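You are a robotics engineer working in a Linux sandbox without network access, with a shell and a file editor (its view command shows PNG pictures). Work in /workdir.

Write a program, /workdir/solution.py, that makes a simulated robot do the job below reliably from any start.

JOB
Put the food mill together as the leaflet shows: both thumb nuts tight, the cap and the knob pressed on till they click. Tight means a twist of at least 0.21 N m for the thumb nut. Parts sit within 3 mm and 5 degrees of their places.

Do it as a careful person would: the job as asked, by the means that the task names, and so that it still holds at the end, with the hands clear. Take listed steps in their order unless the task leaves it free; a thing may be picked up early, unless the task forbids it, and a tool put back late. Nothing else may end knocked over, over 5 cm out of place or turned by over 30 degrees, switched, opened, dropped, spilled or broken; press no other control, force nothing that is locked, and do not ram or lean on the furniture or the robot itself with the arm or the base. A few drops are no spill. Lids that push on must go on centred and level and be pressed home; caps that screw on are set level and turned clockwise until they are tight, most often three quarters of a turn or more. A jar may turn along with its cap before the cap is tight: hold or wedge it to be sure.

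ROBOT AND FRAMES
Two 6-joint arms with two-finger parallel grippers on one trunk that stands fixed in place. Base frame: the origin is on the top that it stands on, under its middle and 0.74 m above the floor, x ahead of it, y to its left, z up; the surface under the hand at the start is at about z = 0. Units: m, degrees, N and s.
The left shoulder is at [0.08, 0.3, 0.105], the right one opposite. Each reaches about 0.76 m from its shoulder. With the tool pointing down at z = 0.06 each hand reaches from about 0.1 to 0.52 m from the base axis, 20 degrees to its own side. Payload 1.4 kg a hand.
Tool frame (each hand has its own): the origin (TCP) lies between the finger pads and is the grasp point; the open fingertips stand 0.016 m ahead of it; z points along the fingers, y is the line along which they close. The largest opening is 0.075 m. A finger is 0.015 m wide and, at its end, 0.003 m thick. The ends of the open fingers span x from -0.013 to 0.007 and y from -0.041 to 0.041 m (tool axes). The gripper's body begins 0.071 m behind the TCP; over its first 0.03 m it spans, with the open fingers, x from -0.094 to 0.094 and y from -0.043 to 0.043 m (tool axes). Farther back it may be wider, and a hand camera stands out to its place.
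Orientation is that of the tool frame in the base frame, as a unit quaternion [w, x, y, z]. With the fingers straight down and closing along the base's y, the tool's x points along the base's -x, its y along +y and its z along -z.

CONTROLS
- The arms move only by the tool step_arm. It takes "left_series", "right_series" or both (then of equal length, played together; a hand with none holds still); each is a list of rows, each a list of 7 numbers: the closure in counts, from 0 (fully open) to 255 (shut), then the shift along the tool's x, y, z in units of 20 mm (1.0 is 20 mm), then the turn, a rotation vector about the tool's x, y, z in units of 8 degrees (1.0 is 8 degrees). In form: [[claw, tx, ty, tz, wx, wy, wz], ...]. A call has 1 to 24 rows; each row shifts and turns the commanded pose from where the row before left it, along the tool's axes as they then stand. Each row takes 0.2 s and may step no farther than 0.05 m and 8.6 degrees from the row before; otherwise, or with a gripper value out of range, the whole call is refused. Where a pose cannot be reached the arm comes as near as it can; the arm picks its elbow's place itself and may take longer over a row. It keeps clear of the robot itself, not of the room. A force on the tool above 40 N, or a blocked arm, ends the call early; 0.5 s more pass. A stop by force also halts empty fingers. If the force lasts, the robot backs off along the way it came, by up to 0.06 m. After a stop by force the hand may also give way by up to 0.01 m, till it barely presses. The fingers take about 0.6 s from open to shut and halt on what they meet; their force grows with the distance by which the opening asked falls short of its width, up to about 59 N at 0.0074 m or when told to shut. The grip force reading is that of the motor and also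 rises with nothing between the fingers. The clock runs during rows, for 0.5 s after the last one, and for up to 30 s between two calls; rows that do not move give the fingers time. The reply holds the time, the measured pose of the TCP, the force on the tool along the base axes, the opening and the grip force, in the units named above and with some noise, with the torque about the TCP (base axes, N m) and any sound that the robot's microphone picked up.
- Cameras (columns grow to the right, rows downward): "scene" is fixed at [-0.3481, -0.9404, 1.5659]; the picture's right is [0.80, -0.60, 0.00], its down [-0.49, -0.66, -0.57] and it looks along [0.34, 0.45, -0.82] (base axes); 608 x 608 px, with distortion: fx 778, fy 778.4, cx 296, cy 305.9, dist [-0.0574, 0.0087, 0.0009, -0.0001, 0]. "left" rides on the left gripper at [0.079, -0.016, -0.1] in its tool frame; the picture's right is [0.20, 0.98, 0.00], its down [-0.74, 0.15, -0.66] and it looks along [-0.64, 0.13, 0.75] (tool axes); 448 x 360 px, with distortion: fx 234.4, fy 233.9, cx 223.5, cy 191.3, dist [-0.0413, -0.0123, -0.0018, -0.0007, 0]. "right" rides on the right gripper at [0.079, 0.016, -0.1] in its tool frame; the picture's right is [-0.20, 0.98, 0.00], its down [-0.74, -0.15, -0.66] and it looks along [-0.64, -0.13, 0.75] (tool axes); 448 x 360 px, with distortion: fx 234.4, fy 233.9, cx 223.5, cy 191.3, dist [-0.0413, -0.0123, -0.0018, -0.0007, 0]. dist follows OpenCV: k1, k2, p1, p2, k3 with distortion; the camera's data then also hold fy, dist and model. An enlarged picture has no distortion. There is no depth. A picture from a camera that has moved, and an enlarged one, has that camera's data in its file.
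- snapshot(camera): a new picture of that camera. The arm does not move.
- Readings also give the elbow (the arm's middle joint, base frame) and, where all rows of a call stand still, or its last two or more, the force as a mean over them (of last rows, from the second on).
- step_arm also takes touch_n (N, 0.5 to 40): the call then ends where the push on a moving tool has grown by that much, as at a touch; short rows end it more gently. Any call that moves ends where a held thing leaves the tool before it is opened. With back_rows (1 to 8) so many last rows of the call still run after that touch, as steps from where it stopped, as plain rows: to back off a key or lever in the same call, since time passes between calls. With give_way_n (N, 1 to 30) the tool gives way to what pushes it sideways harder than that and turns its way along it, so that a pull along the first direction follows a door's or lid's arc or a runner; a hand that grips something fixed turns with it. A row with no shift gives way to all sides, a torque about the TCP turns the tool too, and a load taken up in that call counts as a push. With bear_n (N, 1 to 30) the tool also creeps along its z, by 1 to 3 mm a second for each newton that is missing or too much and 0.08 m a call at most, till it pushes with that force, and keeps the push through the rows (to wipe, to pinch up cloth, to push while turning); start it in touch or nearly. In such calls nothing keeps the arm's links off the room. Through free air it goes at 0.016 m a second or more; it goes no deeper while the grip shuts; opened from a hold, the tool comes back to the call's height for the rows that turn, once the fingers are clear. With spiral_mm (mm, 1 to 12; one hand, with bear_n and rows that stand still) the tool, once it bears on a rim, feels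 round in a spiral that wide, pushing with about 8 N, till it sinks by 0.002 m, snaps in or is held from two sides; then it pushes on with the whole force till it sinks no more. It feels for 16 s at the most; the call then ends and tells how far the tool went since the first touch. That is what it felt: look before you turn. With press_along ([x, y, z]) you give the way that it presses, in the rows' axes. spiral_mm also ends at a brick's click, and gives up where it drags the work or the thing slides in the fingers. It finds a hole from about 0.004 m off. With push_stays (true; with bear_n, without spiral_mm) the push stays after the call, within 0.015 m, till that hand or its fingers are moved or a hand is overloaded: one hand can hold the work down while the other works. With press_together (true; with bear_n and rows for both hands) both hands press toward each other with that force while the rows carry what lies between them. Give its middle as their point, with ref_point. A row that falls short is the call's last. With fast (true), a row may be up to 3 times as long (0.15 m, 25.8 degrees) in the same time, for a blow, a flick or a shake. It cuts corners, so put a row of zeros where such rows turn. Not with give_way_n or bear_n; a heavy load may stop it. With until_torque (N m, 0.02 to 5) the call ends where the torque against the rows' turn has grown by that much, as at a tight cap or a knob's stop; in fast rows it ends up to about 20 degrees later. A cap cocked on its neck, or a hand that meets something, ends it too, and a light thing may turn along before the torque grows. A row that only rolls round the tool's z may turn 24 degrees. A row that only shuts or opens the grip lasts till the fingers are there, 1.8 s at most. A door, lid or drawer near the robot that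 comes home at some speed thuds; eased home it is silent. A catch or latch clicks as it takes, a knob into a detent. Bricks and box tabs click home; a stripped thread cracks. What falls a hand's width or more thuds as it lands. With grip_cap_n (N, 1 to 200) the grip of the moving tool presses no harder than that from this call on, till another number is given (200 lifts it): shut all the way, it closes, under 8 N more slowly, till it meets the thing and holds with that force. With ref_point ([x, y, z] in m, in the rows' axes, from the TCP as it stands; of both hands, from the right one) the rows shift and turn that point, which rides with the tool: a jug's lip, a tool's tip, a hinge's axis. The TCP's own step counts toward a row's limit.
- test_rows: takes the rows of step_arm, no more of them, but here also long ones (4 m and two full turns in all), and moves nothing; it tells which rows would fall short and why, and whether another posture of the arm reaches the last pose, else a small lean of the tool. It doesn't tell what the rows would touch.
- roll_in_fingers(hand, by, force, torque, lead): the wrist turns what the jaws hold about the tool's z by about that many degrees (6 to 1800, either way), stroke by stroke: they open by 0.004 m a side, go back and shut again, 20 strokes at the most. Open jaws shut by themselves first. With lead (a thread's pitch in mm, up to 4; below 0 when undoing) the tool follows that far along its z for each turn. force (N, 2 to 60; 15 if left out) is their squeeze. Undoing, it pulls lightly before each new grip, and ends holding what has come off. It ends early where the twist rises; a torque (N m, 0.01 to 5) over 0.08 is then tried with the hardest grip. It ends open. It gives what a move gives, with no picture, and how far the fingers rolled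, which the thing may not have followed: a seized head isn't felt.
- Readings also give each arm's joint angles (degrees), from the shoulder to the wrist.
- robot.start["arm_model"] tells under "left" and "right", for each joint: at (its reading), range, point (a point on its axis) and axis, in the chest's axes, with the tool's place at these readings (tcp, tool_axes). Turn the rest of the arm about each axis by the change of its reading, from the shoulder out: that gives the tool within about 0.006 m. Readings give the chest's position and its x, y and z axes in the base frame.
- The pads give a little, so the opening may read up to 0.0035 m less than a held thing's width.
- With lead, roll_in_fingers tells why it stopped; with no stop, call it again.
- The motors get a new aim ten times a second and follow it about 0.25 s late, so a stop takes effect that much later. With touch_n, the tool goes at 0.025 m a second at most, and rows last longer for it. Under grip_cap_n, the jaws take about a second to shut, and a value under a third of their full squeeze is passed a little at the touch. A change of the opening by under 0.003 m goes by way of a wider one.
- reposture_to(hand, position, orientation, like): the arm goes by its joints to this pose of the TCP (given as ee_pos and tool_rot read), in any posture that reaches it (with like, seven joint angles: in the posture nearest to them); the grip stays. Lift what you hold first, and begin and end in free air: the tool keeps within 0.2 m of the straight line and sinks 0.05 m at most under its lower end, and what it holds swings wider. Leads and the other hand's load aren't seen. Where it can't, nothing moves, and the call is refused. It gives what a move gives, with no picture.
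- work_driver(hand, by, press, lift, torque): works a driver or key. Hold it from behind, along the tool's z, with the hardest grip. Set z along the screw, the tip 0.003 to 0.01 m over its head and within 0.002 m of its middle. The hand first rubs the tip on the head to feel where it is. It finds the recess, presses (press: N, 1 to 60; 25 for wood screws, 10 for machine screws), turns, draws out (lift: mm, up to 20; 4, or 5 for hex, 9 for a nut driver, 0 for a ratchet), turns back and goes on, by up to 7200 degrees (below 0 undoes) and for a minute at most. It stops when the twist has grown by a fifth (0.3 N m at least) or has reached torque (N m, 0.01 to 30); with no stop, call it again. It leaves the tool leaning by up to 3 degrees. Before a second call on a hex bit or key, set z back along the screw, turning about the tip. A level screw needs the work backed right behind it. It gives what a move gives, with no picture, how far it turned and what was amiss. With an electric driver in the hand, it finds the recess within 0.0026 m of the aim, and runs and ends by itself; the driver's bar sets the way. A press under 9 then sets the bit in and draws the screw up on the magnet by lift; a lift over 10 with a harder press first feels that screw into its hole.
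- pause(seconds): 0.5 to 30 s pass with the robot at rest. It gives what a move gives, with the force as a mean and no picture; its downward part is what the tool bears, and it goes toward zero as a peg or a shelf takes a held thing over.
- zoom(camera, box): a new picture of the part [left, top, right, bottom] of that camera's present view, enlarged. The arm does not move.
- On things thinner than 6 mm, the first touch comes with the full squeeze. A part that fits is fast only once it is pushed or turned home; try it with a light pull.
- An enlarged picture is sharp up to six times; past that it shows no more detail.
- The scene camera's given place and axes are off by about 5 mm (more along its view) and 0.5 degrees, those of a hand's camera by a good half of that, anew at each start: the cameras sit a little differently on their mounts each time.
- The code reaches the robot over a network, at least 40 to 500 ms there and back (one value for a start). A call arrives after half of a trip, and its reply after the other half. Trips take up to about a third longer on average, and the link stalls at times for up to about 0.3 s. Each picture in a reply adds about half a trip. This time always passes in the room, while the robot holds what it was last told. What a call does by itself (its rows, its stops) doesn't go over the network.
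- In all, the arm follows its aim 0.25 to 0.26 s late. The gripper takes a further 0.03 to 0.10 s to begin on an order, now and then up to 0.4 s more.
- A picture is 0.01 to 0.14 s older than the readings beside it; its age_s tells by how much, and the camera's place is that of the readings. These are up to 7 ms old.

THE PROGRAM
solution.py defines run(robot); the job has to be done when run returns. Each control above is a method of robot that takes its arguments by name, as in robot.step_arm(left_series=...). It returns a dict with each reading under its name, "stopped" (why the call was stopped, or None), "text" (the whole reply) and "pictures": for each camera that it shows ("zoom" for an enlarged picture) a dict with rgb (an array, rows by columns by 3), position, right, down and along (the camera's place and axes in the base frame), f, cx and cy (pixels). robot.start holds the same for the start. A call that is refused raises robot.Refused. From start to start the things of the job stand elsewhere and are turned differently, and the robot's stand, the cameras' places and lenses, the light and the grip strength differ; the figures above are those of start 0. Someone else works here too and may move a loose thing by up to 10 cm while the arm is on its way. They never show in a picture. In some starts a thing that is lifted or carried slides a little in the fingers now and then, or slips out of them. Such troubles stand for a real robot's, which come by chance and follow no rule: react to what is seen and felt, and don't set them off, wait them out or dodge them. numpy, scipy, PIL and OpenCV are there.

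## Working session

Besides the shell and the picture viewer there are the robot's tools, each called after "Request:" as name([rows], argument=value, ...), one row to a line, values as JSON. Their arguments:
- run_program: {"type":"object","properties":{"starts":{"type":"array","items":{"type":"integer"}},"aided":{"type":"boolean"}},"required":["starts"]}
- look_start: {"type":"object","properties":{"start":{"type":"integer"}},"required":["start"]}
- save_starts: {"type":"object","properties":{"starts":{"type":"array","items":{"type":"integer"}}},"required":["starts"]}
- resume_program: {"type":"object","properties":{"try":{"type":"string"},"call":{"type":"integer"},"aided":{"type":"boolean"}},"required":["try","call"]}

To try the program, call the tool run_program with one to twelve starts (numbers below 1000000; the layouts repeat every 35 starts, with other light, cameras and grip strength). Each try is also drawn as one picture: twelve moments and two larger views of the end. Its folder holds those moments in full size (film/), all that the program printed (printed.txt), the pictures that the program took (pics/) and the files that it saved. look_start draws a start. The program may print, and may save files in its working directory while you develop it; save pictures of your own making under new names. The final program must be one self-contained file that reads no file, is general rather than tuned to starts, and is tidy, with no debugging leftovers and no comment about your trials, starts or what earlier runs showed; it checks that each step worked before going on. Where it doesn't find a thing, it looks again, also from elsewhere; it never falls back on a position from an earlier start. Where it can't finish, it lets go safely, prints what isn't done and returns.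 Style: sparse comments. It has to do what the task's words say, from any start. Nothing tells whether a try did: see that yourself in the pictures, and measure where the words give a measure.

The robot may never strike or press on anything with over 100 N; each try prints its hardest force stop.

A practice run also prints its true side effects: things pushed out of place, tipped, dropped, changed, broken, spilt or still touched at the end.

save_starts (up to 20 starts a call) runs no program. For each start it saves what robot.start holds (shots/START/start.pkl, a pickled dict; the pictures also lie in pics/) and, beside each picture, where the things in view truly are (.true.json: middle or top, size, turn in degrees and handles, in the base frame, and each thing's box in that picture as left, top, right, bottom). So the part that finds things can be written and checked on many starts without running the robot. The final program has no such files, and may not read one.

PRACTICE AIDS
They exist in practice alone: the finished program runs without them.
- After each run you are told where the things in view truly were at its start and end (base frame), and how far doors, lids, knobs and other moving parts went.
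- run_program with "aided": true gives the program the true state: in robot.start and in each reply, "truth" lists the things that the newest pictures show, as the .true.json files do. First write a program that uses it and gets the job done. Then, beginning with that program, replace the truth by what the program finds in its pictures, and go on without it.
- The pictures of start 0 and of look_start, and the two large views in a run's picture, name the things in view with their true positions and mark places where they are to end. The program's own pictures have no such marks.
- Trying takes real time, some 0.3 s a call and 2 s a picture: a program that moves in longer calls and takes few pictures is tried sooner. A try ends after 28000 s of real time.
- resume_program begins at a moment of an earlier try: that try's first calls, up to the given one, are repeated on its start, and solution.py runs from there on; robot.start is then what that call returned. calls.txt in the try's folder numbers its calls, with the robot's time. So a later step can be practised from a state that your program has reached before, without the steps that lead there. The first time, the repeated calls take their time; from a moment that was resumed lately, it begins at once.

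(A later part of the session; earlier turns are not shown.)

```bash
cd /workdir && cat src/50_space.py src/60_sight.py
```

```text
# ---------------------------------------------------------------- free space

CELL, CORNER, GRID = 2 * MM, np.array([-0.4, -1.0]), (600, 1000)
FROM_CELL = np.array([[0, CELL, CORNER[0]], [CELL, 0, CORNER[1]], [0, 0, 1]])     # (column, row) to (x, y)
GROWTHS = np.array([0, 2, 4, 6, 10, 14, 20]) * MM


def cells(P):
    i = np.clip(((P[..., 0] - CORNER[0]) / CELL + 0.5).astype(np.int32), 0, GRID[0] - 1)
    return i * GRID[1] + np.clip(((P[..., 1] - CORNER[1]) / CELL + 0.5).astype(np.int32), 0, GRID[1] - 1)


def places():
    return CORNER + CELL * np.moveaxis(np.indices(GRID), 0, -1)


def stamp(heights, bodies):
    heights = heights.astype(np.float32)
    for body in bodies:
        P = move(body.T, body.mesh.dots(1.5 * MM))
        np.maximum.at(heights.ravel(), cells(P), P[:, 2].astype(np.float32))
    return cv2.morphologyEx(heights, cv2.MORPH_CLOSE, np.ones((3, 3)))


class Space:
    """What an arm has to keep clear of: a height map of the room, and the robot itself."""

    def __init__(self, heights, arm, other, posture=None):
        self.arm, self.heights, posture = arm, heights, other.q if posture is None else posture
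        self.rods = [(a, b, r + 0.025) for a, b, r in other.limbs(posture)]
        self.rods += [(c, c + MM * UP, r + 0.025) for c, r in zip(*other.balls(posture))]
        self.rods += [(np.multiply(a, MM), np.multiply(b, MM), r * MM) for a, b, r in MAST]
        self.plate = arm.base * [1, 1, 0] + [[0, -0.08, -0.012], [0, 0.08, -0.012]]
        layers, grown = [], np.round(heights * 1e4).astype(np.int16)
        for k in range(round(GROWTHS[-1] / CELL) + 1):
            if np.isclose(k * CELL, GROWTHS).any():
                layers.append(grown.ravel())
            grown = cv2.dilate(grown, cv2.getStructuringElement(cv2.MORPH_CROSS if k % 2 else cv2.MORPH_RECT, (3, 3)))
        self.layers = np.concatenate(layers)

    def over(self, T, dots, margin):
        """Per pose: the least height of the dots over all that lies within the margin of them."""
        layer = np.searchsorted(GROWTHS, np.broadcast_to(margin, len(T)) + 1e-6) - 1
        out, dots = np.zeros(len(T)), np.c_[dots, np.ones(len(dots))].T.astype(np.float32)
        for k in range(0, len(T), 200):
            P = np.swapaxes(T[k:k + 200, :3].astype(np.float32) @ dots, 1, 2)
            below = self.layers[cells(P) + (layer[k:k + 200] * self.heights.size)[:, None]]
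            out[k:k + 200] = (P[..., 2] - below * np.float32(1e-4)).min(1)
        return out

    def from_robot(self, q, load=()):
        """Per posture: how far hand, forearm and load stay from the rest of the robot."""
        limbs = self.arm.limbs(q)
        P, radii = self.arm.balls(q)
        if len(load):
            P, radii = np.hstack([P, move(self.arm.tool(q), load)]), np.r_[radii, np.full(len(load), 0.01)]
        gaps = [(to_segment(P, a[:, None], b[:, None]) - radii - r).min(1) for a, b, r in limbs[:3]]
        gaps.append((to_segment(P, *self.plate) - radii - 0.04).min(1))
        links = [(a + t * (b - a), r) for a, b, r in limbs[2:] for t in (0.25, 0.6, 1)]
        P, radii = np.hstack([P, np.stack([c for c, _ in links], 1)]), np.r_[radii, [r for _, r in links]]
        gaps += [(to_segment(P, a, b) - radii - r).min(1) - 0.01 for a, b, r in self.rods]
        return np.min(gaps, axis=0)

    def clear(self, q, margin, width=None, load=None, under=None, shyness=0.0):
        """Which postures keep the margin (sideways; under: downward). load: a body posed in the tool's frame."""
        arm = self.arm
        margin = np.broadcast_to(margin, len(q))
        under = margin if under is None else np.broadcast_to(under, len(q))
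        ok = arm.leeway(q) > 0.3
        tests = [(4, arm.hand(width).dots(9 * MM)), (3, LINKS[3].dots(20 * MM))]
        if load is not None:
            tests.append((4, move(load.T, load.mesh.dots(7 * MM))))
        for frame, dots in tests:
            k = np.flatnonzero(ok)
            ok[k] = self.over(arm.chain(q[k])[frame], dots, margin[k]) > under[k]
        k = np.flatnonzero(ok)
        ok[k] = self.from_robot(q[k], () if load is None else move(load.T, load.mesh.dots(40 * MM))) > np.minimum(shyness, 2 * margin[k])
        return ok

    def sees(self, eyes, point, spare):
        """Which eyes have a free line to within this distance of the point."""
        ways = eyes - point
        reach = np.linspace(spare, norm(ways, axis=1), 60).T
        P = point + unit(ways)[:, None] * reach[..., None]
        return (P[..., 2] > self.layers[cells(P) + 2 * self.heights.size] * 1e-4).all(1)

    def route(self, goal, load=None, shyness=0.0):
        """Joint angles to pass through on a free way to the goal, or None."""
        arm, start = self.arm, self.arm.q
        ends = arm.balls(np.array([start, goal]))[0]

        def free(a, b):
            q = np.linspace(a, b, int(abs(b - a).max() / (1.5 * DEG)) + 3)[1:-1]
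            away = norm(arm.balls(q)[0][:, None] - ends, axis=-1).max(-1).min(-1)
            q, away = q[away > 0.012], away[away > 0.012]
            margin = np.minimum(0.22 * away, 0.02)
            return all(self.clear(q[k], margin[k], load=load, under=0.7 * margin[k] - 2 * MM, shyness=shyness).all()
                       for k in (slice(2, None, 5), slice(None)))

        def length(*stops):
            return norm(np.diff([start, *stops, goal], axis=0) * [1, 1, 1, 0.6, 0.6, 0.4], axis=1).sum()

        if free(start, goal):
            return [goal]
        outs, ins = [], []
        for scatter in (0.25, 0.5, 1, 1, 1.6, 1.6):
            vias = start + rng.choice([0, 0, 0.25, 0.5, 0.75, 1, 1], (70, 1)) * (goal - start)
            vias += scatter * DEG * rng.normal([0, -14, -14, 0, 0, 0], [10, 16, 14, 16, 10, 20], vias.shape)
            vias = np.clip(vias, LOW + arm.offset + 2 * DEG, HIGH + arm.offset - 2 * DEG)
            for via in sorted(vias[self.clear(vias, 0.01, load=load)], key=length)[:24]:
                out, into = free(start, via), free(via, goal)
                if out and into:
                    return [via, goal]
                outs, ins = outs + [via] * out, ins + [via] * into
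            for a, b in sorted(((a, b) for a in outs for b in ins), key=lambda pair: length(*pair))[:30]:
                if free(a, b):
                    return [a, b, goal]
        return None


def postures(arm, count=90000):
    """Random postures to look from, with the camera's pose for each."""
    q = rng.uniform([-125, -60, 50, -25, -35, -108], [125, 50, 150, 60, 35, 108], (count, 6)) * DEG
    q[:, 3] = np.pi - q[:, 1] - q[:, 2] - q[:, 3]
    q = q[arm.leeway(q) > 5]
    tools = arm.tool(q)
    keep = (tools[:, 2, 3] > 0.05) & (tools[:, 2, 3] < 0.36)
    return q[keep], (tools[keep] @ arm.lens).astype(np.float32)


# ---------------------------------------------------------------- looking

def rig_colours(rgb):
    """Masks of the board's green and the foot's red."""
    r, g, b = np.moveaxis(cv2.blur(rgb, (3, 3)).astype(np.float32) + 2, -1, 0)
    return (g > 1.12 * r) & (g > 1.06 * b), (r > 1.45 * g) & (r * b > 1.45 * g * g) & (r > 45)


def overhead(view, image, z, shrink=1):
    """The image laid out on the grid's cells at this height; 0 outside the view."""
    H = view.on_level(z) @ FROM_CELL @ np.diag([shrink, shrink, 1])
    size = GRID[1] // shrink, GRID[0] // shrink
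    out = cv2.warpPerspective(image, H, size, flags=cv2.INTER_NEAREST | cv2.WARP_INVERSE_MAP)
    rows, columns = np.arange(size[1], dtype=np.float32), np.arange(size[0], dtype=np.float32)
    depth = np.add.outer(np.float32(H[2, 1]) * rows + np.float32(H[2, 2]), np.float32(H[2, 0]) * columns)
    return out * ((depth > 0.02) & (depth < (0.5 if view.arm else 9)))


class Sight:
    """The cameras, their calibration, and the moves that looking takes."""

    def __init__(self, robot):
        self.robot, self.arms = robot, []
        self.arms += [Arm(robot, name, self.report) for name in ('left', 'right')]
        self.wholes = {arm: View(robot.start['pictures'][arm.name if arm else 'scene']) for arm in self.arms + [None]}
        self.mast = Body(Mesh(*[rod(*piece) for piece in MAST]), np.eye(4))
        self.scene_fix, self.foot, self.board = np.eye(4), None, None
        self.parts, self.loads, self.pools, self.ceiling = [], {}, {}, 0.115
        near = np.min([norm(places() - arm.base[:2], axis=-1) for arm in self.arms], axis=0) < 0.43
        self.clutter = self.unseen = np.where(near, 0.16, 0.3).astype(np.float32)
        self.slopes, self.squeeze = self.clutter, None

    def report(self, reply):
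        for arm in self.arms:
            if arm.name + '_ee_pos' in reply:
                arm.read(reply)

    def other(self, arm):
        return self.arms[arm is self.arms[0]]

    def standing(self, but=()):
        return [b for b in [self.foot] + self.parts if b is not None and b not in but]

    def heights(self, but=()):
        """Around a part in a tight spot, the clutter is taken at its lowest likely height."""
        tight = self.squeeze is not None and norm(places() - self.squeeze[:2], axis=-1) < 0.16
        return stamp(np.maximum(np.where(tight, self.slopes, self.clutter), self.ceiling), self.standing(but))

    def space(self, arm, but=()):
        return Space(self.heights(but), arm, self.other(arm))

    def snap(self, arm, box=None):
        """A picture from this arm's camera (None: the scene camera), enlarged if a box is given."""
        name = arm.name if arm else 'scene'
        reply = self.robot.snapshot(camera=name) if box is None else self.robot.zoom(camera=name, box=box)
        self.report(reply)
        view = View(reply['pictures'][name if box is None else 'zoom'])
        view.screens = [self.mast] + [b for a in self.arms for b in a.bodies()[:3 if a is arm else None]]
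        if arm:
            view.arm, view.q, view.width = arm, arm.solve(shift(arm.drift) @ view.T @ inv(arm.given_lens)), arm.width
            self.repose(view)
        else:
            view.T = self.scene_fix @ view.T
        keep_view(view)  # DEV
        return view

    def repose(self, view):
        arm = view.arm
        view.T = arm.tool(view.q + arm.offset) @ arm.lens
        view.riders = [(arm.hand(view.width), inv(arm.lens))]

    def open_to(self, camera, point, radius, carrier):
        """How much of the place around the point the robot leaves open to a camera with this pose."""
        P = move(inv(camera), point + radius * SIDES[::8] * [1, 1, 0.6])
        screens = [(b.mesh, inv(camera) @ b.T) for a in self.arms if a is not carrier for b in a.bodies()]
        screens += [(carrier.hand(), inv(carrier.lens))] if carrier else []
        return 1 - np.any([hidden(P, mesh, M, 0) for mesh, M in screens], axis=0).mean()

    def zoom(self, arm, point, radius):
        """An enlarged picture around the point; None if that is out of view."""
        whole = self.wholes[arm]
        camera = arm.tool() @ arm.lens if arm else self.scene_fix @ whole.T
        P = move(inv(camera), point)
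        if P[2] < 0.03 or not whole.shows(whole.pixel(P), 8) or self.open_to(camera, point, radius / 2, arm) < 0.15:
            return None
        half = np.clip(whole.f * radius * norm(P) / P[2] ** 2 / whole.size[1], 1 / 12, 0.5) * whole.size
        u = np.clip(whole.pixel(P), half, whole.size - half)
        return self.snap(arm, np.round(np.r_[u - half, u + half]).astype(int).tolist())

    def go(self, arm, goal, space=None):
        """Takes a free way to this posture; False if there is none."""
        load, space = self.loads.get(arm), space or self.space(arm)
        if abs(arm.q - goal).max() < 1.5 * DEG:
            return True
        arm.anchor()
        for shyness in (0.0, 0.015, 0.03):
            way = space.route(goal, load, shyness)
            if way is None:
                return False
            dense = np.vstack([np.linspace(a, b, 24 // len(way) + 1)[1:] for a, b in zip([arm.q] + way, way)])
            if space.from_robot(dense).min() > 0.045 or arm.allows(dense):
                break
        else:
            return False
        for q in way:
            stopped = arm.glide([q], 0.75 if load else 1.0)['stopped']
            if stopped or abs(arm.q - q).max() > 4 * DEG:
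                log('move stopped', stopped, (arm.q - q) / DEG)  # DEV
                raise Trouble(f'the {arm.name} arm was stopped on its way')
        return True

    def pool(self, arm):
        if arm not in self.pools:
            self.pools[arm] = postures(arm)
        return self.pools[arm]

    def outlooks(self, arm, space, point, near, far, spare=0.03):
        """Free postures whose camera has the point in the open part of its picture."""
        q, cameras = self.pool(arm)
        P = ((point - cameras[:, :3, 3])[:, None] @ cameras[:, :3, :3])[:, 0]
        x, y = P[:, 0] / P[:, 2], P[:, 1] / P[:, 2]
        good = (P[:, 2] > 0) & (abs(x) < 0.45) & (abs(y + 0.42) < 0.18) & (abs(norm(P, axis=1) - (near + far) / 2) < (far - near) / 2)
        k = rng.permutation(np.flatnonzero(good))[:500]
        k = k[space.clear(q[k], 0.02, load=self.loads.get(arm))]
        k = k[space.sees(cameras[k, :3, 3], point, spare)] if spare else k
        return q[k], cameras[k]

    def rise_from_start(self):
        for arm in self.arms:
            T = arm.tool()
            outward = unit((T[:3, 3] - arm.base) * [1, 1, 0])
            arm.straight(rise(0.02) @ T, 0.5)
            arm.straight(shift(0.11 * UP - 0.03 * outward) @ spin(22 * DEG * np.cross(outward, UP), T[:3, 3]) @ T, 0.7)

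    def sweep(self, arm, bearings):
        """Pictures from high up, all round the arm's own base."""
        views = []
        for k, bearing in enumerate(bearings):
            way = 1 - 2 * (k % 2)
            q = np.array([-arm.side * bearing, -32 + 6 * way, 108 - 4 * way, 80, 8 * way, -14 * way]) * DEG
            if self.go(arm, q):
                views.append(self.snap(arm))
        return views

    def find_foot(self, views):
        """The pose at which the foot covers most red and its board most green."""
        red, green, seen = np.zeros((3, GRID[0] // 4, GRID[1] // 4), np.float32)
        for view in views:
            shown = 1 - view.mask(view.obstacles(()))
            for total, mask in zip((green, red, seen), (*rig_colours(view.rgb), 1)):
                total += overhead(view, shown * mask, 0.022, 4)
        red, green, best = red / (seen + 0.5), green / (seen + 0.5), (0.0, None)
        around = (np.moveaxis(np.indices((121, 121)), 0, -1) - 60) * 4 * CELL
        for yaw in degrees(0, 360, 5):
            x, y = np.moveaxis(around @ turn(2, yaw)[:2, :2], -1, 0) / MM
            foot, board = (abs(x) < 124) & (abs(y) < 69), (abs(x) < 408) & (abs(y - 65) < 153)
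            rim = (abs(x) < 170) & (abs(y) < 115) & ~foot
            score = (cv2.filter2D(red, -1, (foot / foot.sum() - rim / rim.sum()).astype(np.float32), borderType=0)
                     + cv2.filter2D(green, -1, ((board & ~foot) / board.sum()).astype(np.float32), borderType=0))
            at = np.unravel_index(score.argmax(), score.shape)
            if score[at] > best[0]:
                best = score[at], shift([*(CORNER + 4 * CELL * np.array(at)), 0]) @ turn(2, yaw)
        log('foot', float(best[0]), best[1][:2, 3], rotvec(best[1]) / DEG)  # DEV
        if best[0] > 0.6:
            self.foot, self.board = Body(FOOT, best[1], 'foot'), Body(BOARD, best[1].copy(), 'board')
        return self.foot is not None

    def calibrate_lens(self, arm, views):
        """Finds where the camera truly sits from the fingers in its pictures."""
        width = views[0].width / MM
        fingers = Body(Mesh(jaw(1, width, True), jaw(-1, width, True)), np.eye(4))
        for view in views:
            view.T, view.riders, view.screens, view.kept = arm.given_lens.copy(), [], [], view.screens
        shifts = lattice(6 * MM, 0.5 * MM) @ arm.given_lens[:3, :3].T
        best = sum(votes(view, fingers.mesh, fingers.T[None], shifts, 0.5 * MM) for view in views).argmax()
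        for view in views:
            view.T = shift(-shifts[best]) @ view.T
        mount = loose(views, views[0].T[:3, 3], [2.5, 2.5, 5], 0.15, views[0].T[:3, :3])
        outlines = align([(view, fingers) for view in views], [mount], (8, 5, 3, 3), pixels=True)
        arm.lens = views[0].T
        log('lens', arm.name, (arm.lens - arm.given_lens)[:3, 3] / MM, float(agreement(outlines)))  # DEV
        for view in views:
            view.screens = view.kept
            self.repose(view)

    def calibrate(self, views, rounds):
        """Fits joint offsets, scene camera and foot to all these views. rounds: lists of reaches in pixels."""
        rig, plate = [self.foot, self.board], Body(Mesh(FOOT_PLATE), None)
        masks = {}

        def paint(view, body):
            if view not in masks:
                green, red = rig_colours(view.rgb)
                masks[view] = [cv2.GaussianBlur(cv2.morphologyEx(np.uint8(m) * 200, cv2.MORPH_CLOSE, np.ones((5, 5))), (0, 0), 1.2)
                               for m in (red, red | green)]
            return masks[view][body is self.board]

        for reaches in rounds:
            coarse, plate.T = reaches[0] > 10, self.foot.T.copy()
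            joints = [Freedom({v: arm.sway(v.q + arm.offset) for v in views if v.arm is arm}, DOUBT, arm.errors)
                      for arm in self.arms]
            scene = [v for v in views if not v.arm]
            before = scene[0].T
            freedoms = joints + [loose(rig + [plate], self.foot.T[:3, 3], [30, 30, 0.5], [0.03, 0.03, 5]),
                                 loose(scene, before[:3, 3], 8, 0.7)]
            freedoms += [loose([v], v.T[:3, 3], 0.7, 0.2) for v in views if v.arm and not coarse]
            pairs = [(v, b) for v in views for b in (plate if coarse else self.foot, self.board)]
            others = () if coarse else self.standing() + [self.board]
            outlines = align(pairs, freedoms, reaches, others, paint if coarse else None, pixels=True)
            self.scene_fix = scene[0].T @ inv(before) @ self.scene_fix
            for arm, freedom in zip(self.arms, joints):
                arm.correct(freedom.x)
            for view in views:
                if view.arm:
                    self.repose(view)
            log('cal', reaches, *[np.round(a.errors / np.repeat([DEG, MM], [6, 3]), 1) for a in self.arms], self.foot.T[:3, 3], rotvec(self.foot.T)[2] / DEG, float(agreement(outlines)))  # DEV
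        spots = (places() - self.board.middle[:2]) @ self.board.T[:2, :2]
        self.floor = np.float32(BOARD_TOP * MM * (abs(spots) < np.ptp(BOARD.points, axis=0)[:2] / 2).all(2))
        self.pools = {}
        return agreement([o for o in outlines if o.body is self.foot])

    def park(self, arm):
        """Draws the arm back, turned away from the other one."""
        return self.go(arm, arm.parked)
```

```bash
cd /workdir && cat src/70_survey.py src/80_grips.py
```

```text
# ---------------------------------------------------------------- finding the parts

SHOWN, GROUND, FOREIGN, DARK, PALE, RED, TAN = 1 << np.arange(7, dtype=np.uint8)


def leaning(tilts, step=15, spins=(0,)):
    """Attitudes with these tilts toward all sides, about a step apart, each at these spins (degrees)."""
    counts = [max(round(360 * np.sin(tilt * DEG) / step), 1) for tilt in tilts]
    sides = [turn(2, np.arange(n) * 2 * np.pi / n) for n in counts]
    leans = np.vstack([Z @ turn(1, tilt * DEG) @ inv(Z) for Z, tilt in zip(sides, tilts)])
    return each(leans, turn(2, np.multiply(spins, DEG)))


def rolled(rolls, yaws):
    return each(turn(2, np.multiply(yaws, DEG)), turn(0, np.multiply(rolls, DEG)))


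# Per kind: its tint and, for each way to lie, the blot that it makes (height, half length, radius in mm) and its attitudes.
LOOKS = {
    'bowl': (PALE, [(38, 0, 60, leaning([0, 8], 8))]),
    'bridge': (RED, [(15, 104, 12, rolled([0, 90], np.arange(-6, 7, 1.5)))]),
    'hopper': (FOREIGN, [(52, 0, 72, leaning([0, 9], 9, range(0, 180, 4)))]),
    'sieve': (PALE, [(4, 0, 44, leaning([0, 7, 14, 21, 153], 7))]),
    'paddle': (DARK, [(10, 0, 34, leaning([0, 8, 16, 24, 32, 62], 9, range(0, 180, 12)))]),
    'tube': (DARK, [(60, 0, 10, leaning([0])), (11, 38, 10, turn(2, degrees(-10, 11, 4)) @ turn(1, np.pi / 2))]),
    'crank': (PALE, [(18, 30, 11, rolled([0, 90, -90], np.r_[-15:16:5, 165:196:5]))]),
    'knob': (TAN, [(20, 0, 12, leaning([0, 79, 180]))]),
    'bush': (PALE, [(26, 0, 11, leaning([0])), (14, 0, 12, leaning([35, 90]))]),
    'nut': (DARK, [(10, 0, 12, leaning([0, 18, 35, 90, 145, 180], 18))]),
    'cap': (RED, [(9, 0, 10, leaning([0, 35, 90, 180], 20))]),
}
COUNTS = {kind: 2 if kind in ('tube', 'nut') else 1 for kind in LOOKS}


def hues(rgb):
    """Red over green, blue over green and brightness, as logarithms."""
    r, g, b = np.moveaxis(np.log(cv2.blur(rgb, (3, 3)).astype(np.float32) + 6), -1, 0)
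    return np.dstack([r - g, b - g, (r + g + b) / 3])


def grow(mask, by):
    size = np.ones((2 * abs(by) + 1,) * 2, np.uint8)
    return (cv2.dilate if by > 0 else cv2.erode)(np.uint8(mask), size) > 0


def facing(view, point):
    """How well a view shows this point: its pixels per mm there, 0 if hidden."""
    P = move(inv(view.T), point)
    u = view.pixel(P)
    if P[2] < 0.03 or not view.shows(u, 6) or not view.flags[int(u[1]), int(u[0])] & SHOWN:
        return 0.0
    return view.f * MM / norm(P)


class Survey(Sight):
    """Knows where the parts lie and how high everything else is."""

    def sample_wood(self, views):
        spots = move(self.board.T, rng.uniform([-0.4, -0.15, 0], [0.4, -0.1, 0], (900, 3)))
        found = {}
        for view in views:
            u = view.project(spots)
            x, y = u[view.shows(u)].astype(int).T
            found.setdefault(view.arm, []).append(hues(view.rgb)[y, x][view.mask(view.obstacles(()))[y, x] == 0])
        overall = np.median(np.vstack([c for some in found.values() for c in some]), axis=0)
        self.wood = {arm: np.median(np.vstack(some + [[overall] * 50]), axis=0) for arm, some in found.items()}

    def shows_board(self, view, z):
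        back = np.linalg.inv(view.on_level(z)).astype(np.float32)
        v, u = np.indices(view.size[::-1], np.float32)
        x, y, w = [a * u + b * v + c for a, b, c in back]
        return (w > 0) & (self.floor.ravel()[cells(np.dstack([x, y]) / np.maximum(w, 0.1)[..., None])] > 0)

    def tint(self, view):
        """Sorts the view's pixels by colour."""
        warm, blue, light = np.moveaxis(hues(view.rgb) - self.wood[view.arm].astype(np.float32), -1, 0)
        board, rim = self.shows_board(view, 0) | self.shows_board(view, BOARD_TOP * MM), int(view.f / 80) + 1
        plain = (blue > -0.14) & (blue < 0.1) & (warm < 0.17) & (light > -1.15)
        green, wood = (warm < -0.33) & grow(board, rim), (blue - warm < 0.15) & ~grow(board, -rim)
        ground = plain & (green | wood | grow(board, rim) & ~grow(board, -rim))
        _, labels, stats, _ = cv2.connectedComponentsWithStats(np.uint8(grow(ground, -1)), connectivity=4)
        wide = (labels > 0) & (stats[labels, cv2.CC_STAT_AREA] > 1500)
        shown = ~grow(view.mask(view.obstacles(())), 2) & (view.rgb.max(2) > 0)
        red = warm > 0.35
        view.flags = shown * (SHOWN + GROUND * wide + FOREIGN * ~ground + RED * red
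                              + DARK * (~ground & ~red & (light < -0.45))
                              + PALE * (~ground & ~red & (light > -0.15) & (blue > 0.03))
                              + TAN * ((blue < -0.13) & (warm > -0.12) & ~red & (light > -0.9)))
        return view

    def carve(self, views):
        """Lowers the clutter wherever bare ground was seen through the air."""
        heights = np.full(GRID, 1.0, np.float32)
        for z in np.array([130, 100, 80, 64, 48, 36, 26, BOARD_TOP, 8, 0]) * MM:
            votes, looks = np.zeros((2, *GRID), np.uint8)
            for flags in (overhead(view, view.flags, z) for view in views if view.arm):
                votes += flags & GROUND > 0
                looks += flags & SHOWN
            heights[(votes > looks // 5) & (z > self.floor - MM)] = z
        self.unseen = np.minimum(self.unseen, heights)
        self.tidy()

    def tidy(self):
        """Takes what is known out of the clutter. Nothing is taken to rise steeply from open ground."""
        known = self.shadow(self.standing())
        for arm in self.arms:
            known |= norm(places() - arm.base[:2], axis=-1) < 0.075
        clutter = cv2.morphologyEx(self.unseen * ~known, cv2.MORPH_OPEN, np.ones((3, 3)))
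        inland = cv2.distanceTransform(np.uint8(clutter > self.floor + MM), cv2.DIST_L2, 5) * CELL
        self.clutter = np.minimum(clutter, 0.065 + 2 * inland).clip(self.floor)
        self.slopes = np.minimum(clutter, 1.3 * inland).clip(self.floor)

    def shadow(self, bodies):
        """The ground that these bodies hide."""
        under = stamp(np.zeros(GRID), bodies) > 0
        return grow(under, 4) | grow(under, 12) & (self.floor > 0)

    def tour(self, arm, spots, most, seen):
        """Pictures that together show the spots from several sides. seen: the cameras that looked before."""
        space = self.space(arm)
        q, cameras = self.pool(arm)
        k = rng.permutation(len(q))[:2500]
        k = k[space.clear(q[k], 0.02, load=self.loads.get(arm))][:700]
        q, cameras = q[k], np.concatenate([cameras[k], np.reshape(seen, (-1, 4, 4))])
        P = move(inv(cameras), spots)
        x, y, rays = P[..., 0] / P[..., 2], P[..., 1] / P[..., 2], unit(cameras[:, None, :3, 3] - spots)
        worth = ((P[..., 2] > 0.1) & (abs(x) < 0.85) & (abs(y + 0.48) < 0.28) & (rays[..., 2] > 0.5)
                 ) * np.clip((0.46 - norm(P, axis=2)) / 0.16, 0, 1)
        want, chosen = np.ones_like(worth), []

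        def spend(k):
            want[:] *= 1 - worth[k] * (0.4 + 0.6 * np.clip(1 - angle(rays, rays[k]) / (35 * DEG), 0, 1))

        for k in range(len(q), len(cameras)):
            spend(k)
        for _ in range(most if len(q) else 0):
            gains = (worth * want).sum(1)[:len(q)]
            if gains.max() < 0.022 * len(spots):
                break
            chosen.append(gains.argmax())
            spend(chosen[-1])
        views = []
        while chosen:
            k = min(chosen, key=lambda k: abs((q[k] - arm.q) * [2, 1, 1, 1, 1, 1]).max())
            chosen.remove(k)
            if self.go(arm, q[k], space):
                views.append(self.snap(arm))
        return views

    def shares(self, views, flag, height):
        """Per cell: the share of the views that show this flag at this height over the ground."""
        share = 0
        for floor in (0, BOARD_TOP * MM):
            hits, looks = np.zeros((2, *GRID), np.uint8)
            for view in views:
                flags = overhead(view, view.unknown, floor + height)
                hits += flags & flag > 0
                looks += flags & SHOWN
            share = share + hits / (looks + np.float32(0.7)) * (abs(self.floor - floor) < MM)
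        return share

    def blots(self, views, bare, tint, height, half, radius):
        """Places and bearings at which most views show such a blot amid bare ground."""
        step = 1 + (half + radius > 30)
        share, bare = (cv2.resize(np.float32(m), None, fx=1 / step, fy=1 / step, interpolation=cv2.INTER_AREA)
                       for m in (self.shares(views, tint, height * MM), bare))
        n = int((half + radius + 24) * MM / (step * CELL))
        around = (np.moveaxis(np.indices((2 * n + 1,) * 2), 0, -1) - n) * step * CELL / MM
        best, bearing = np.full((2, *share.shape), -1, np.float32)
        for yaw in degrees(0, 180, 5 if half else 180):
            x, y = np.moveaxis(around @ turn(2, yaw)[:2, :2], -1, 0)
            gap = np.hypot(np.maximum(abs(x) - half, 0), y) - radius
            inner, outer = (np.float32(m / m.sum()) for m in (gap < 0, (gap > 10) & (gap < 22)))
            score = cv2.filter2D(share, -1, inner - 0.7 * outer) * np.minimum(cv2.filter2D(bare, -1, outer) / 0.4, 1)
            bearing[score > best] = yaw
            best = np.maximum(best, score)
        apart = 2 * int((half + radius) * MM / (step * CELL)) + 1
        peaks = np.argwhere((best == cv2.dilate(best, np.ones((apart, apart)))) & (best > 0.12))
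        return [(float(best[i, j]), CORNER + CELL * (step * np.array([i, j]) + (step - 1) / 2), float(bearing[i, j]))
                for i, j in peaks]

    def likeness(self, body, views, others):
        """How well the views bear the body out, by its edges and by its tint."""
        scores = []
        for view in views:
            outline = Outline(view, body, others, 120)
            if len(outline) > 8 and outline.share > 0.3:
                outline.seek(3, view.rgb)
                x, y = np.round((outline.u * 3 + outline.u.mean(0)) / 4).astype(int).T
                share = (view.flags[y, x] & LOOKS[body.kind][0] > 0).mean()
                scores.append(outline.agreement().mean() * min(0.5 + share, 1))
        return np.sum(scores) / (len(scores) + 0.25)

    def fit(self, body, views, others, reaches, spread, tilt, count=100):
        """Fits the body to copies of the views; reaches in mm."""
        views = [copy.copy(view) for view in views]
        freedoms = [loose([body], body.middle, spread, tilt)] + [loose([v], v.T[:3, 3], 0.6, 0.2) for v in views]
        align([(v, body) for v in views], freedoms, reaches, others, count=count)
        return views

    def witnesses(self, views, kind, point, others, most=5):
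        """The views that show such a part here best, from different sides."""
        probe, chosen = Body(SHAPES[kind], shift(point - SHAPES[kind].middle)), []
        for view in sorted(views, key=lambda v: -facing(v, point)):
            if facing(view, point) and len(chosen) < most \
                    and all(angle(view.T[:3, 3] - point, v.T[:3, 3] - point) > 12 * DEG for v in chosen) \
                    and Outline(view, probe, others, 40).share > 0.55:
                chosen.append(view)
        return chosen

    def guesses(self, kind, attitudes, place, views):
        """The likeliest poses for a part that lies near this place, with their votes."""
        mesh = SHAPES[kind]
        grain = (3 if mesh.radius > 0.04 else 2) * MM
        poses = shift([*place, 0]) @ attitudes @ shift(-mesh.middle)
        poses = rise(-(poses[:, 2, :3] @ mesh.points.T).min(1) - poses[:, 2, 3]) @ poses
        ground = self.floor.ravel()[cells(place + lattice(mesh.radius + 0.01, mesh.radius / 3)[:, :2])]
        heights = np.arange(ground.min(), ground.max() + (0.013 if kind in ('bridge', 'crank') else MM), 4 * MM)
        shifts = lattice(6 * grain, grain, heights)
        score = np.mean([votes(v, mesh, poses, shifts, grain, v.unknown & SHOWN == 0) for v in views], axis=0)
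        best, out = score.max(1) - 0.8 * score.mean(), []
        for k in np.argsort(-best)[:40]:
            if len(out) < 4 and all(angle(poses[k, :3, 2], T[:3, 2]) > 12 * DEG for _, T in out):
                out.append((float(best[k]), shift(shifts[score[k].argmax()]) @ poses[k]))
        return [guess for guess in out if guess[0] > 0.7 * out[0][0]]

    def recognise(self, kind, poses, views, others):
        """The best fit that starts from one of these poses, and its likeness."""
        tried = []
        for T in poses:
            body = Body(SHAPES[kind], T, kind)
            near = [b for b in others if norm(b.middle - body.middle) < b.mesh.radius + 0.2]
            tried.append((body, self.likeness(body, self.fit(body, views, near, (4, 2.5, 1.2), 3, 3), near)))
        return max(tried, key=lambda found: found[1])

    def search(self, kind, views, count=1, near=None, but=()):
        """Finds so many parts of a kind that are not known yet."""
        tint, ways = LOOKS[kind]
        others, suspects, found = self.standing(but), [], []
        for view in views:
            view.unknown = view.flags * ~grow(view.mask(view.obstacles(others)), 1)
        bare = grow(self.shares(views, GROUND, 0) > 0.2, 1)
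        blots = [(*blot, way) for way in ways for blot in self.blots(views, bare, tint, *way[:3])]
        blots = [b for b in blots if (near is None or norm(b[1] - near[:2]) < 0.16)
                 and (abs((b[1] - self.board.middle[:2]) @ self.board.T[:2, :2]) < [0.62, 0.33]).all()]
        blots.sort(key=lambda blot: -blot[0])
        for strength, place, yaw, (height, *_, attitudes) in blots[:4 if SHAPES[kind].radius > 0.04 else 20]:
            if sum(s[0] > 0.42 for s in suspects) >= count + 1 or strength < 0.25 * blots[0][0]:
                break
            among = self.witnesses(views, kind, np.r_[place, self.floor.ravel()[cells(place)] + height * MM], others)
            if among:
                guesses = self.guesses(kind, turn(2, yaw) @ attitudes, place, among)
                mesh = SHAPES[kind]
                around = move(guesses[0][1], mesh.middle) + (mesh.radius + 4 * MM) * turn(2, degrees(0, 360, 15))[:, :3, 0]
                score = (guesses[0][0] + 0.2 * strength) * min(0.3 + bare.ravel()[cells(around)].mean(), 1)
                suspects.append((score, strength, [T for _, T in guesses], among))
        for score, strength, poses, among in sorted(suspects, key=lambda s: -s[0])[:count + 2]:
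            body, likeness = self.recognise(kind, poses, among, others)
            log('  blot', kind, strength, body.middle, float(score), float(likeness), len(among), len(suspects))  # DEV
            if likeness > 0.42:
                found.append((likeness + 2 * score, body))
        bodies = []
        for _, body in sorted(found, key=lambda f: -f[0]):
            if len(bodies) < count and all(norm(body.middle - b.middle) > 0.018 for b in bodies + others):
                bodies.append(body)
        return bodies

    def missing(self):
        held = self.parts + list(self.loads.values())
        return [(kind, n) for kind in COUNTS for n in [COUNTS[kind] - sum(b.kind == kind for b in held)] if n]

    def spots(self):
        return move(self.board.T, np.mgrid[-0.55:0.56:0.025, -0.17:0.26:0.025, 0.01:0.02].reshape(3, -1).T)

    def take_stock(self, views, near=None):
        self.carve([self.tint(view) for view in views])
        for kind, count in self.missing():
            self.parts += self.search(kind, views, count, near)
        self.tidy()

    def get_bearings(self):
        """Calibrates the arms and finds the parts."""
        self.rise_from_start()
        views = []
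        for arm in self.arms:
            self.park(self.other(arm))
            own = self.sweep(arm, (-80, -50, -20, 10, 40, 68))
            self.calibrate_lens(arm, own)
            views += own
            self.park(arm)
        views.append(self.snap(None))
        if not self.find_foot(views):
            raise Trouble('the foot of the mill is not to be seen')
        self.calibrate(views, [(40, 28), (20, 14), (7, 4)])
        self.sample_wood(views)
        self.carve([self.tint(view) for view in views])
        for arm in self.arms:
            views += self.tour(arm, self.spots(), 11, [view.T for view in views if view.arm])
            self.park(arm)
        if self.calibrate(views, [(16, 10), (7, 5), (4, 3)]) < 0.4:
            raise Trouble('the arms could not be calibrated')
        self.unseen = np.maximum(self.unseen, np.float32(0.16))
        self.take_stock(views)
        self.ceiling = 0.0


# ---------------------------------------------------------------- ways to hold the parts

class Grip:
    """width, opening: in mm. grasps: tool poses in the part's frame. turns: the part's symmetries."""

    def __init__(self, kind, width, opening, turns, frames, pitches, aheads, steep=90):
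        self.width, self.opening, self.turns = width * MM, opening * MM, turns
        pitch, ahead = (np.tile(a.ravel(), len(frames)) for a in np.meshgrid(pitches, aheads))
        grasps = np.repeat(frames, len(pitch) // len(frames), 0) @ DOWN @ turn(1, pitch * DEG) @ rise(-ahead * MM)
        hand, near = gripper(opening, 1).dots(9 * MM), cKDTree(SHAPES[kind].dots(4 * MM))
        free = near.query(move(grasps, hand), distance_upper_bound=0.01)[0].min(1) > 2 * MM
        self.grasps, pitch = grasps[free], abs(pitch[free])
        self.costs = np.minimum(pitch, 180 - pitch) / 40 + (ahead[free] - min(aheads)) / 8
        self.seat_costs = np.where(pitch <= steep, 2 * pitch / steep, np.inf)


def axial(*heights):
    return rise(np.multiply(heights, MM))


def on_rim(radius, height, slope, bearings):
    at = shift([0, radius * MM, height * MM]) @ turn(0, -slope * DEG)
    return each(turn(2, bearings), each(at, turn(2, degrees(0, 360, 180))) @ shift([-3 * MM, 0, 0]))


def along(xs, height):
    return each(shift([[x * MM, 0, height * MM] for x in xs]), turn(2, degrees(0, 360, 180)))


def reversible(length):
    return np.vstack([ROUND, each(rise(length * MM) @ turn(0, np.pi), ROUND)])


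ROUND, HALVES, QUARTERS = (turn(2, degrees(0, 360, step)) for step in (15, 180, 90))
ALL_WAYS = np.r_[-180:180:7.5]
GRIPS = {kind: Grip(kind, *rest) for kind, *rest in [
    ('tube', 21.7, 38, reversible(95), axial(62, 76), np.r_[-90:91:7.5], [4]),
    ('bowl', 2.5, 26, ROUND, on_rim(65.3, 36.5, 21.5, 0), np.r_[-40:41:8], [8]),
    ('hopper', 2.5, 26, HALVES, on_rim(74.2, 50.2, 32.5, degrees(-65, 66, 13)), np.r_[-40:41:8], [8]),
    ('sieve', 12.2, 28, ROUND, axial(11), np.r_[-45:46:7.5], [9.5, 12]),
    ('paddle', 12.8, 28, HALVES, each(axial(50), ROUND[:12]), np.r_[-75:76:7.5], [4]),
    ('bush', 23.8, 38, reversible(27), axial(15), np.r_[-90:91:7.5], [4, 7, 10]),
    ('bridge', 27.7, 44, HALVES, along([0, -25, 25], 5), np.r_[-35:36:5], [5, 8, 12]),
    ('nut', 29.8, 44, ROUND, axial(11), np.r_[ALL_WAYS, -4, 4, -11, 11], [7, 9.5, 12], 11),
    ('crank', 24.2, 38, ROUND[:1], along([28], 5.5), np.r_[-35:36:5], [6, 9, 12]),
    ('knob', 29.8, 44, ROUND, axial(27), ALL_WAYS, [4, 8], 53),
    ('cap', 21.8, 36, ROUND, axial(8), ALL_WAYS, [8, 10, 12.5], 53)]}


def holds(part):
    """The part's equivalent poses."""
    T = part.T
    if len(GRIPS[part.kind].turns) > 4 and abs(T[2, 2]) < 0.99:
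        T = T @ turn(2, np.arctan2(T[2, 1], T[2, 0]))
    return each(T, GRIPS[part.kind].turns)


def rate(space, kind, poses, travel=0.03, most_lean=0, wary=None):
    """Per pose of a part and grasp: how awkward it is to hold it there and raise it; inf where that cannot be done."""
    arm, grip = space.arm, GRIPS[kind]
    tools, pivots = each(poses, grip.grasps), np.repeat(poses, len(grip.grasps), 0)
    q, costs = arm.solve(tools), np.zeros(len(tools))
    k = np.flatnonzero((arm.leeway(q) > 1) & (tools[:, 2, 2] < -0.4))
    hand, narrow = arm.hand(grip.opening).dots(9 * MM), grip.width + 7 * MM
    k = k[space.over(tools[k], arm.hand(narrow).dots(9 * MM), 2 * MM) > MM]
    hinges = pivots[:, :3, 0] if kind == 'bridge' else None
    for stop, most, weight in ((rise(travel + 3 * MM) @ tools, most_lean, 0.5), (tools @ rise(-0.02), 12, 0),
                               (tools @ rise(-0.045), 20, 0)):
        about = pivots[k, :3, 3] + travel * UP if weight else stop[k, :3, 3]
        there, leans = arm.lean(stop[k], about, most, hinges[k] if weight and kind == 'bridge' else None)
        ok = np.isfinite(leans)
        ok[ok] = space.clear(there[ok], 2 * MM, narrow, under=MM)
        k = k[ok]
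        costs[k] += weight * leans[ok] + 2 / (2 + arm.leeway(there[ok]))
    gaps = space.from_robot(q[k])
    k, gaps = k[gaps > 0], gaps[gaps > 0]
    costs[k] += 8 / (2 + arm.leeway(q[k])) + 60 * np.maximum(0.04 - gaps, 0) + abs(q[k, 4:]) @ [0.8, 0.3]
    for margin, penalty in ((2, 2.5), (4, 1.2), (6, 0.6), (10, 0.3)):
        costs[k] += penalty * (space.over(tools[k], hand, margin * MM) < MM)
    if wary:
        costs[k] += 100 * np.maximum(-wary.over(tools[k], hand, 4 * MM), 0)
    out = np.full(len(tools), np.inf)
    out[k] = costs[k]
    return out.reshape(len(poses), -1)
```

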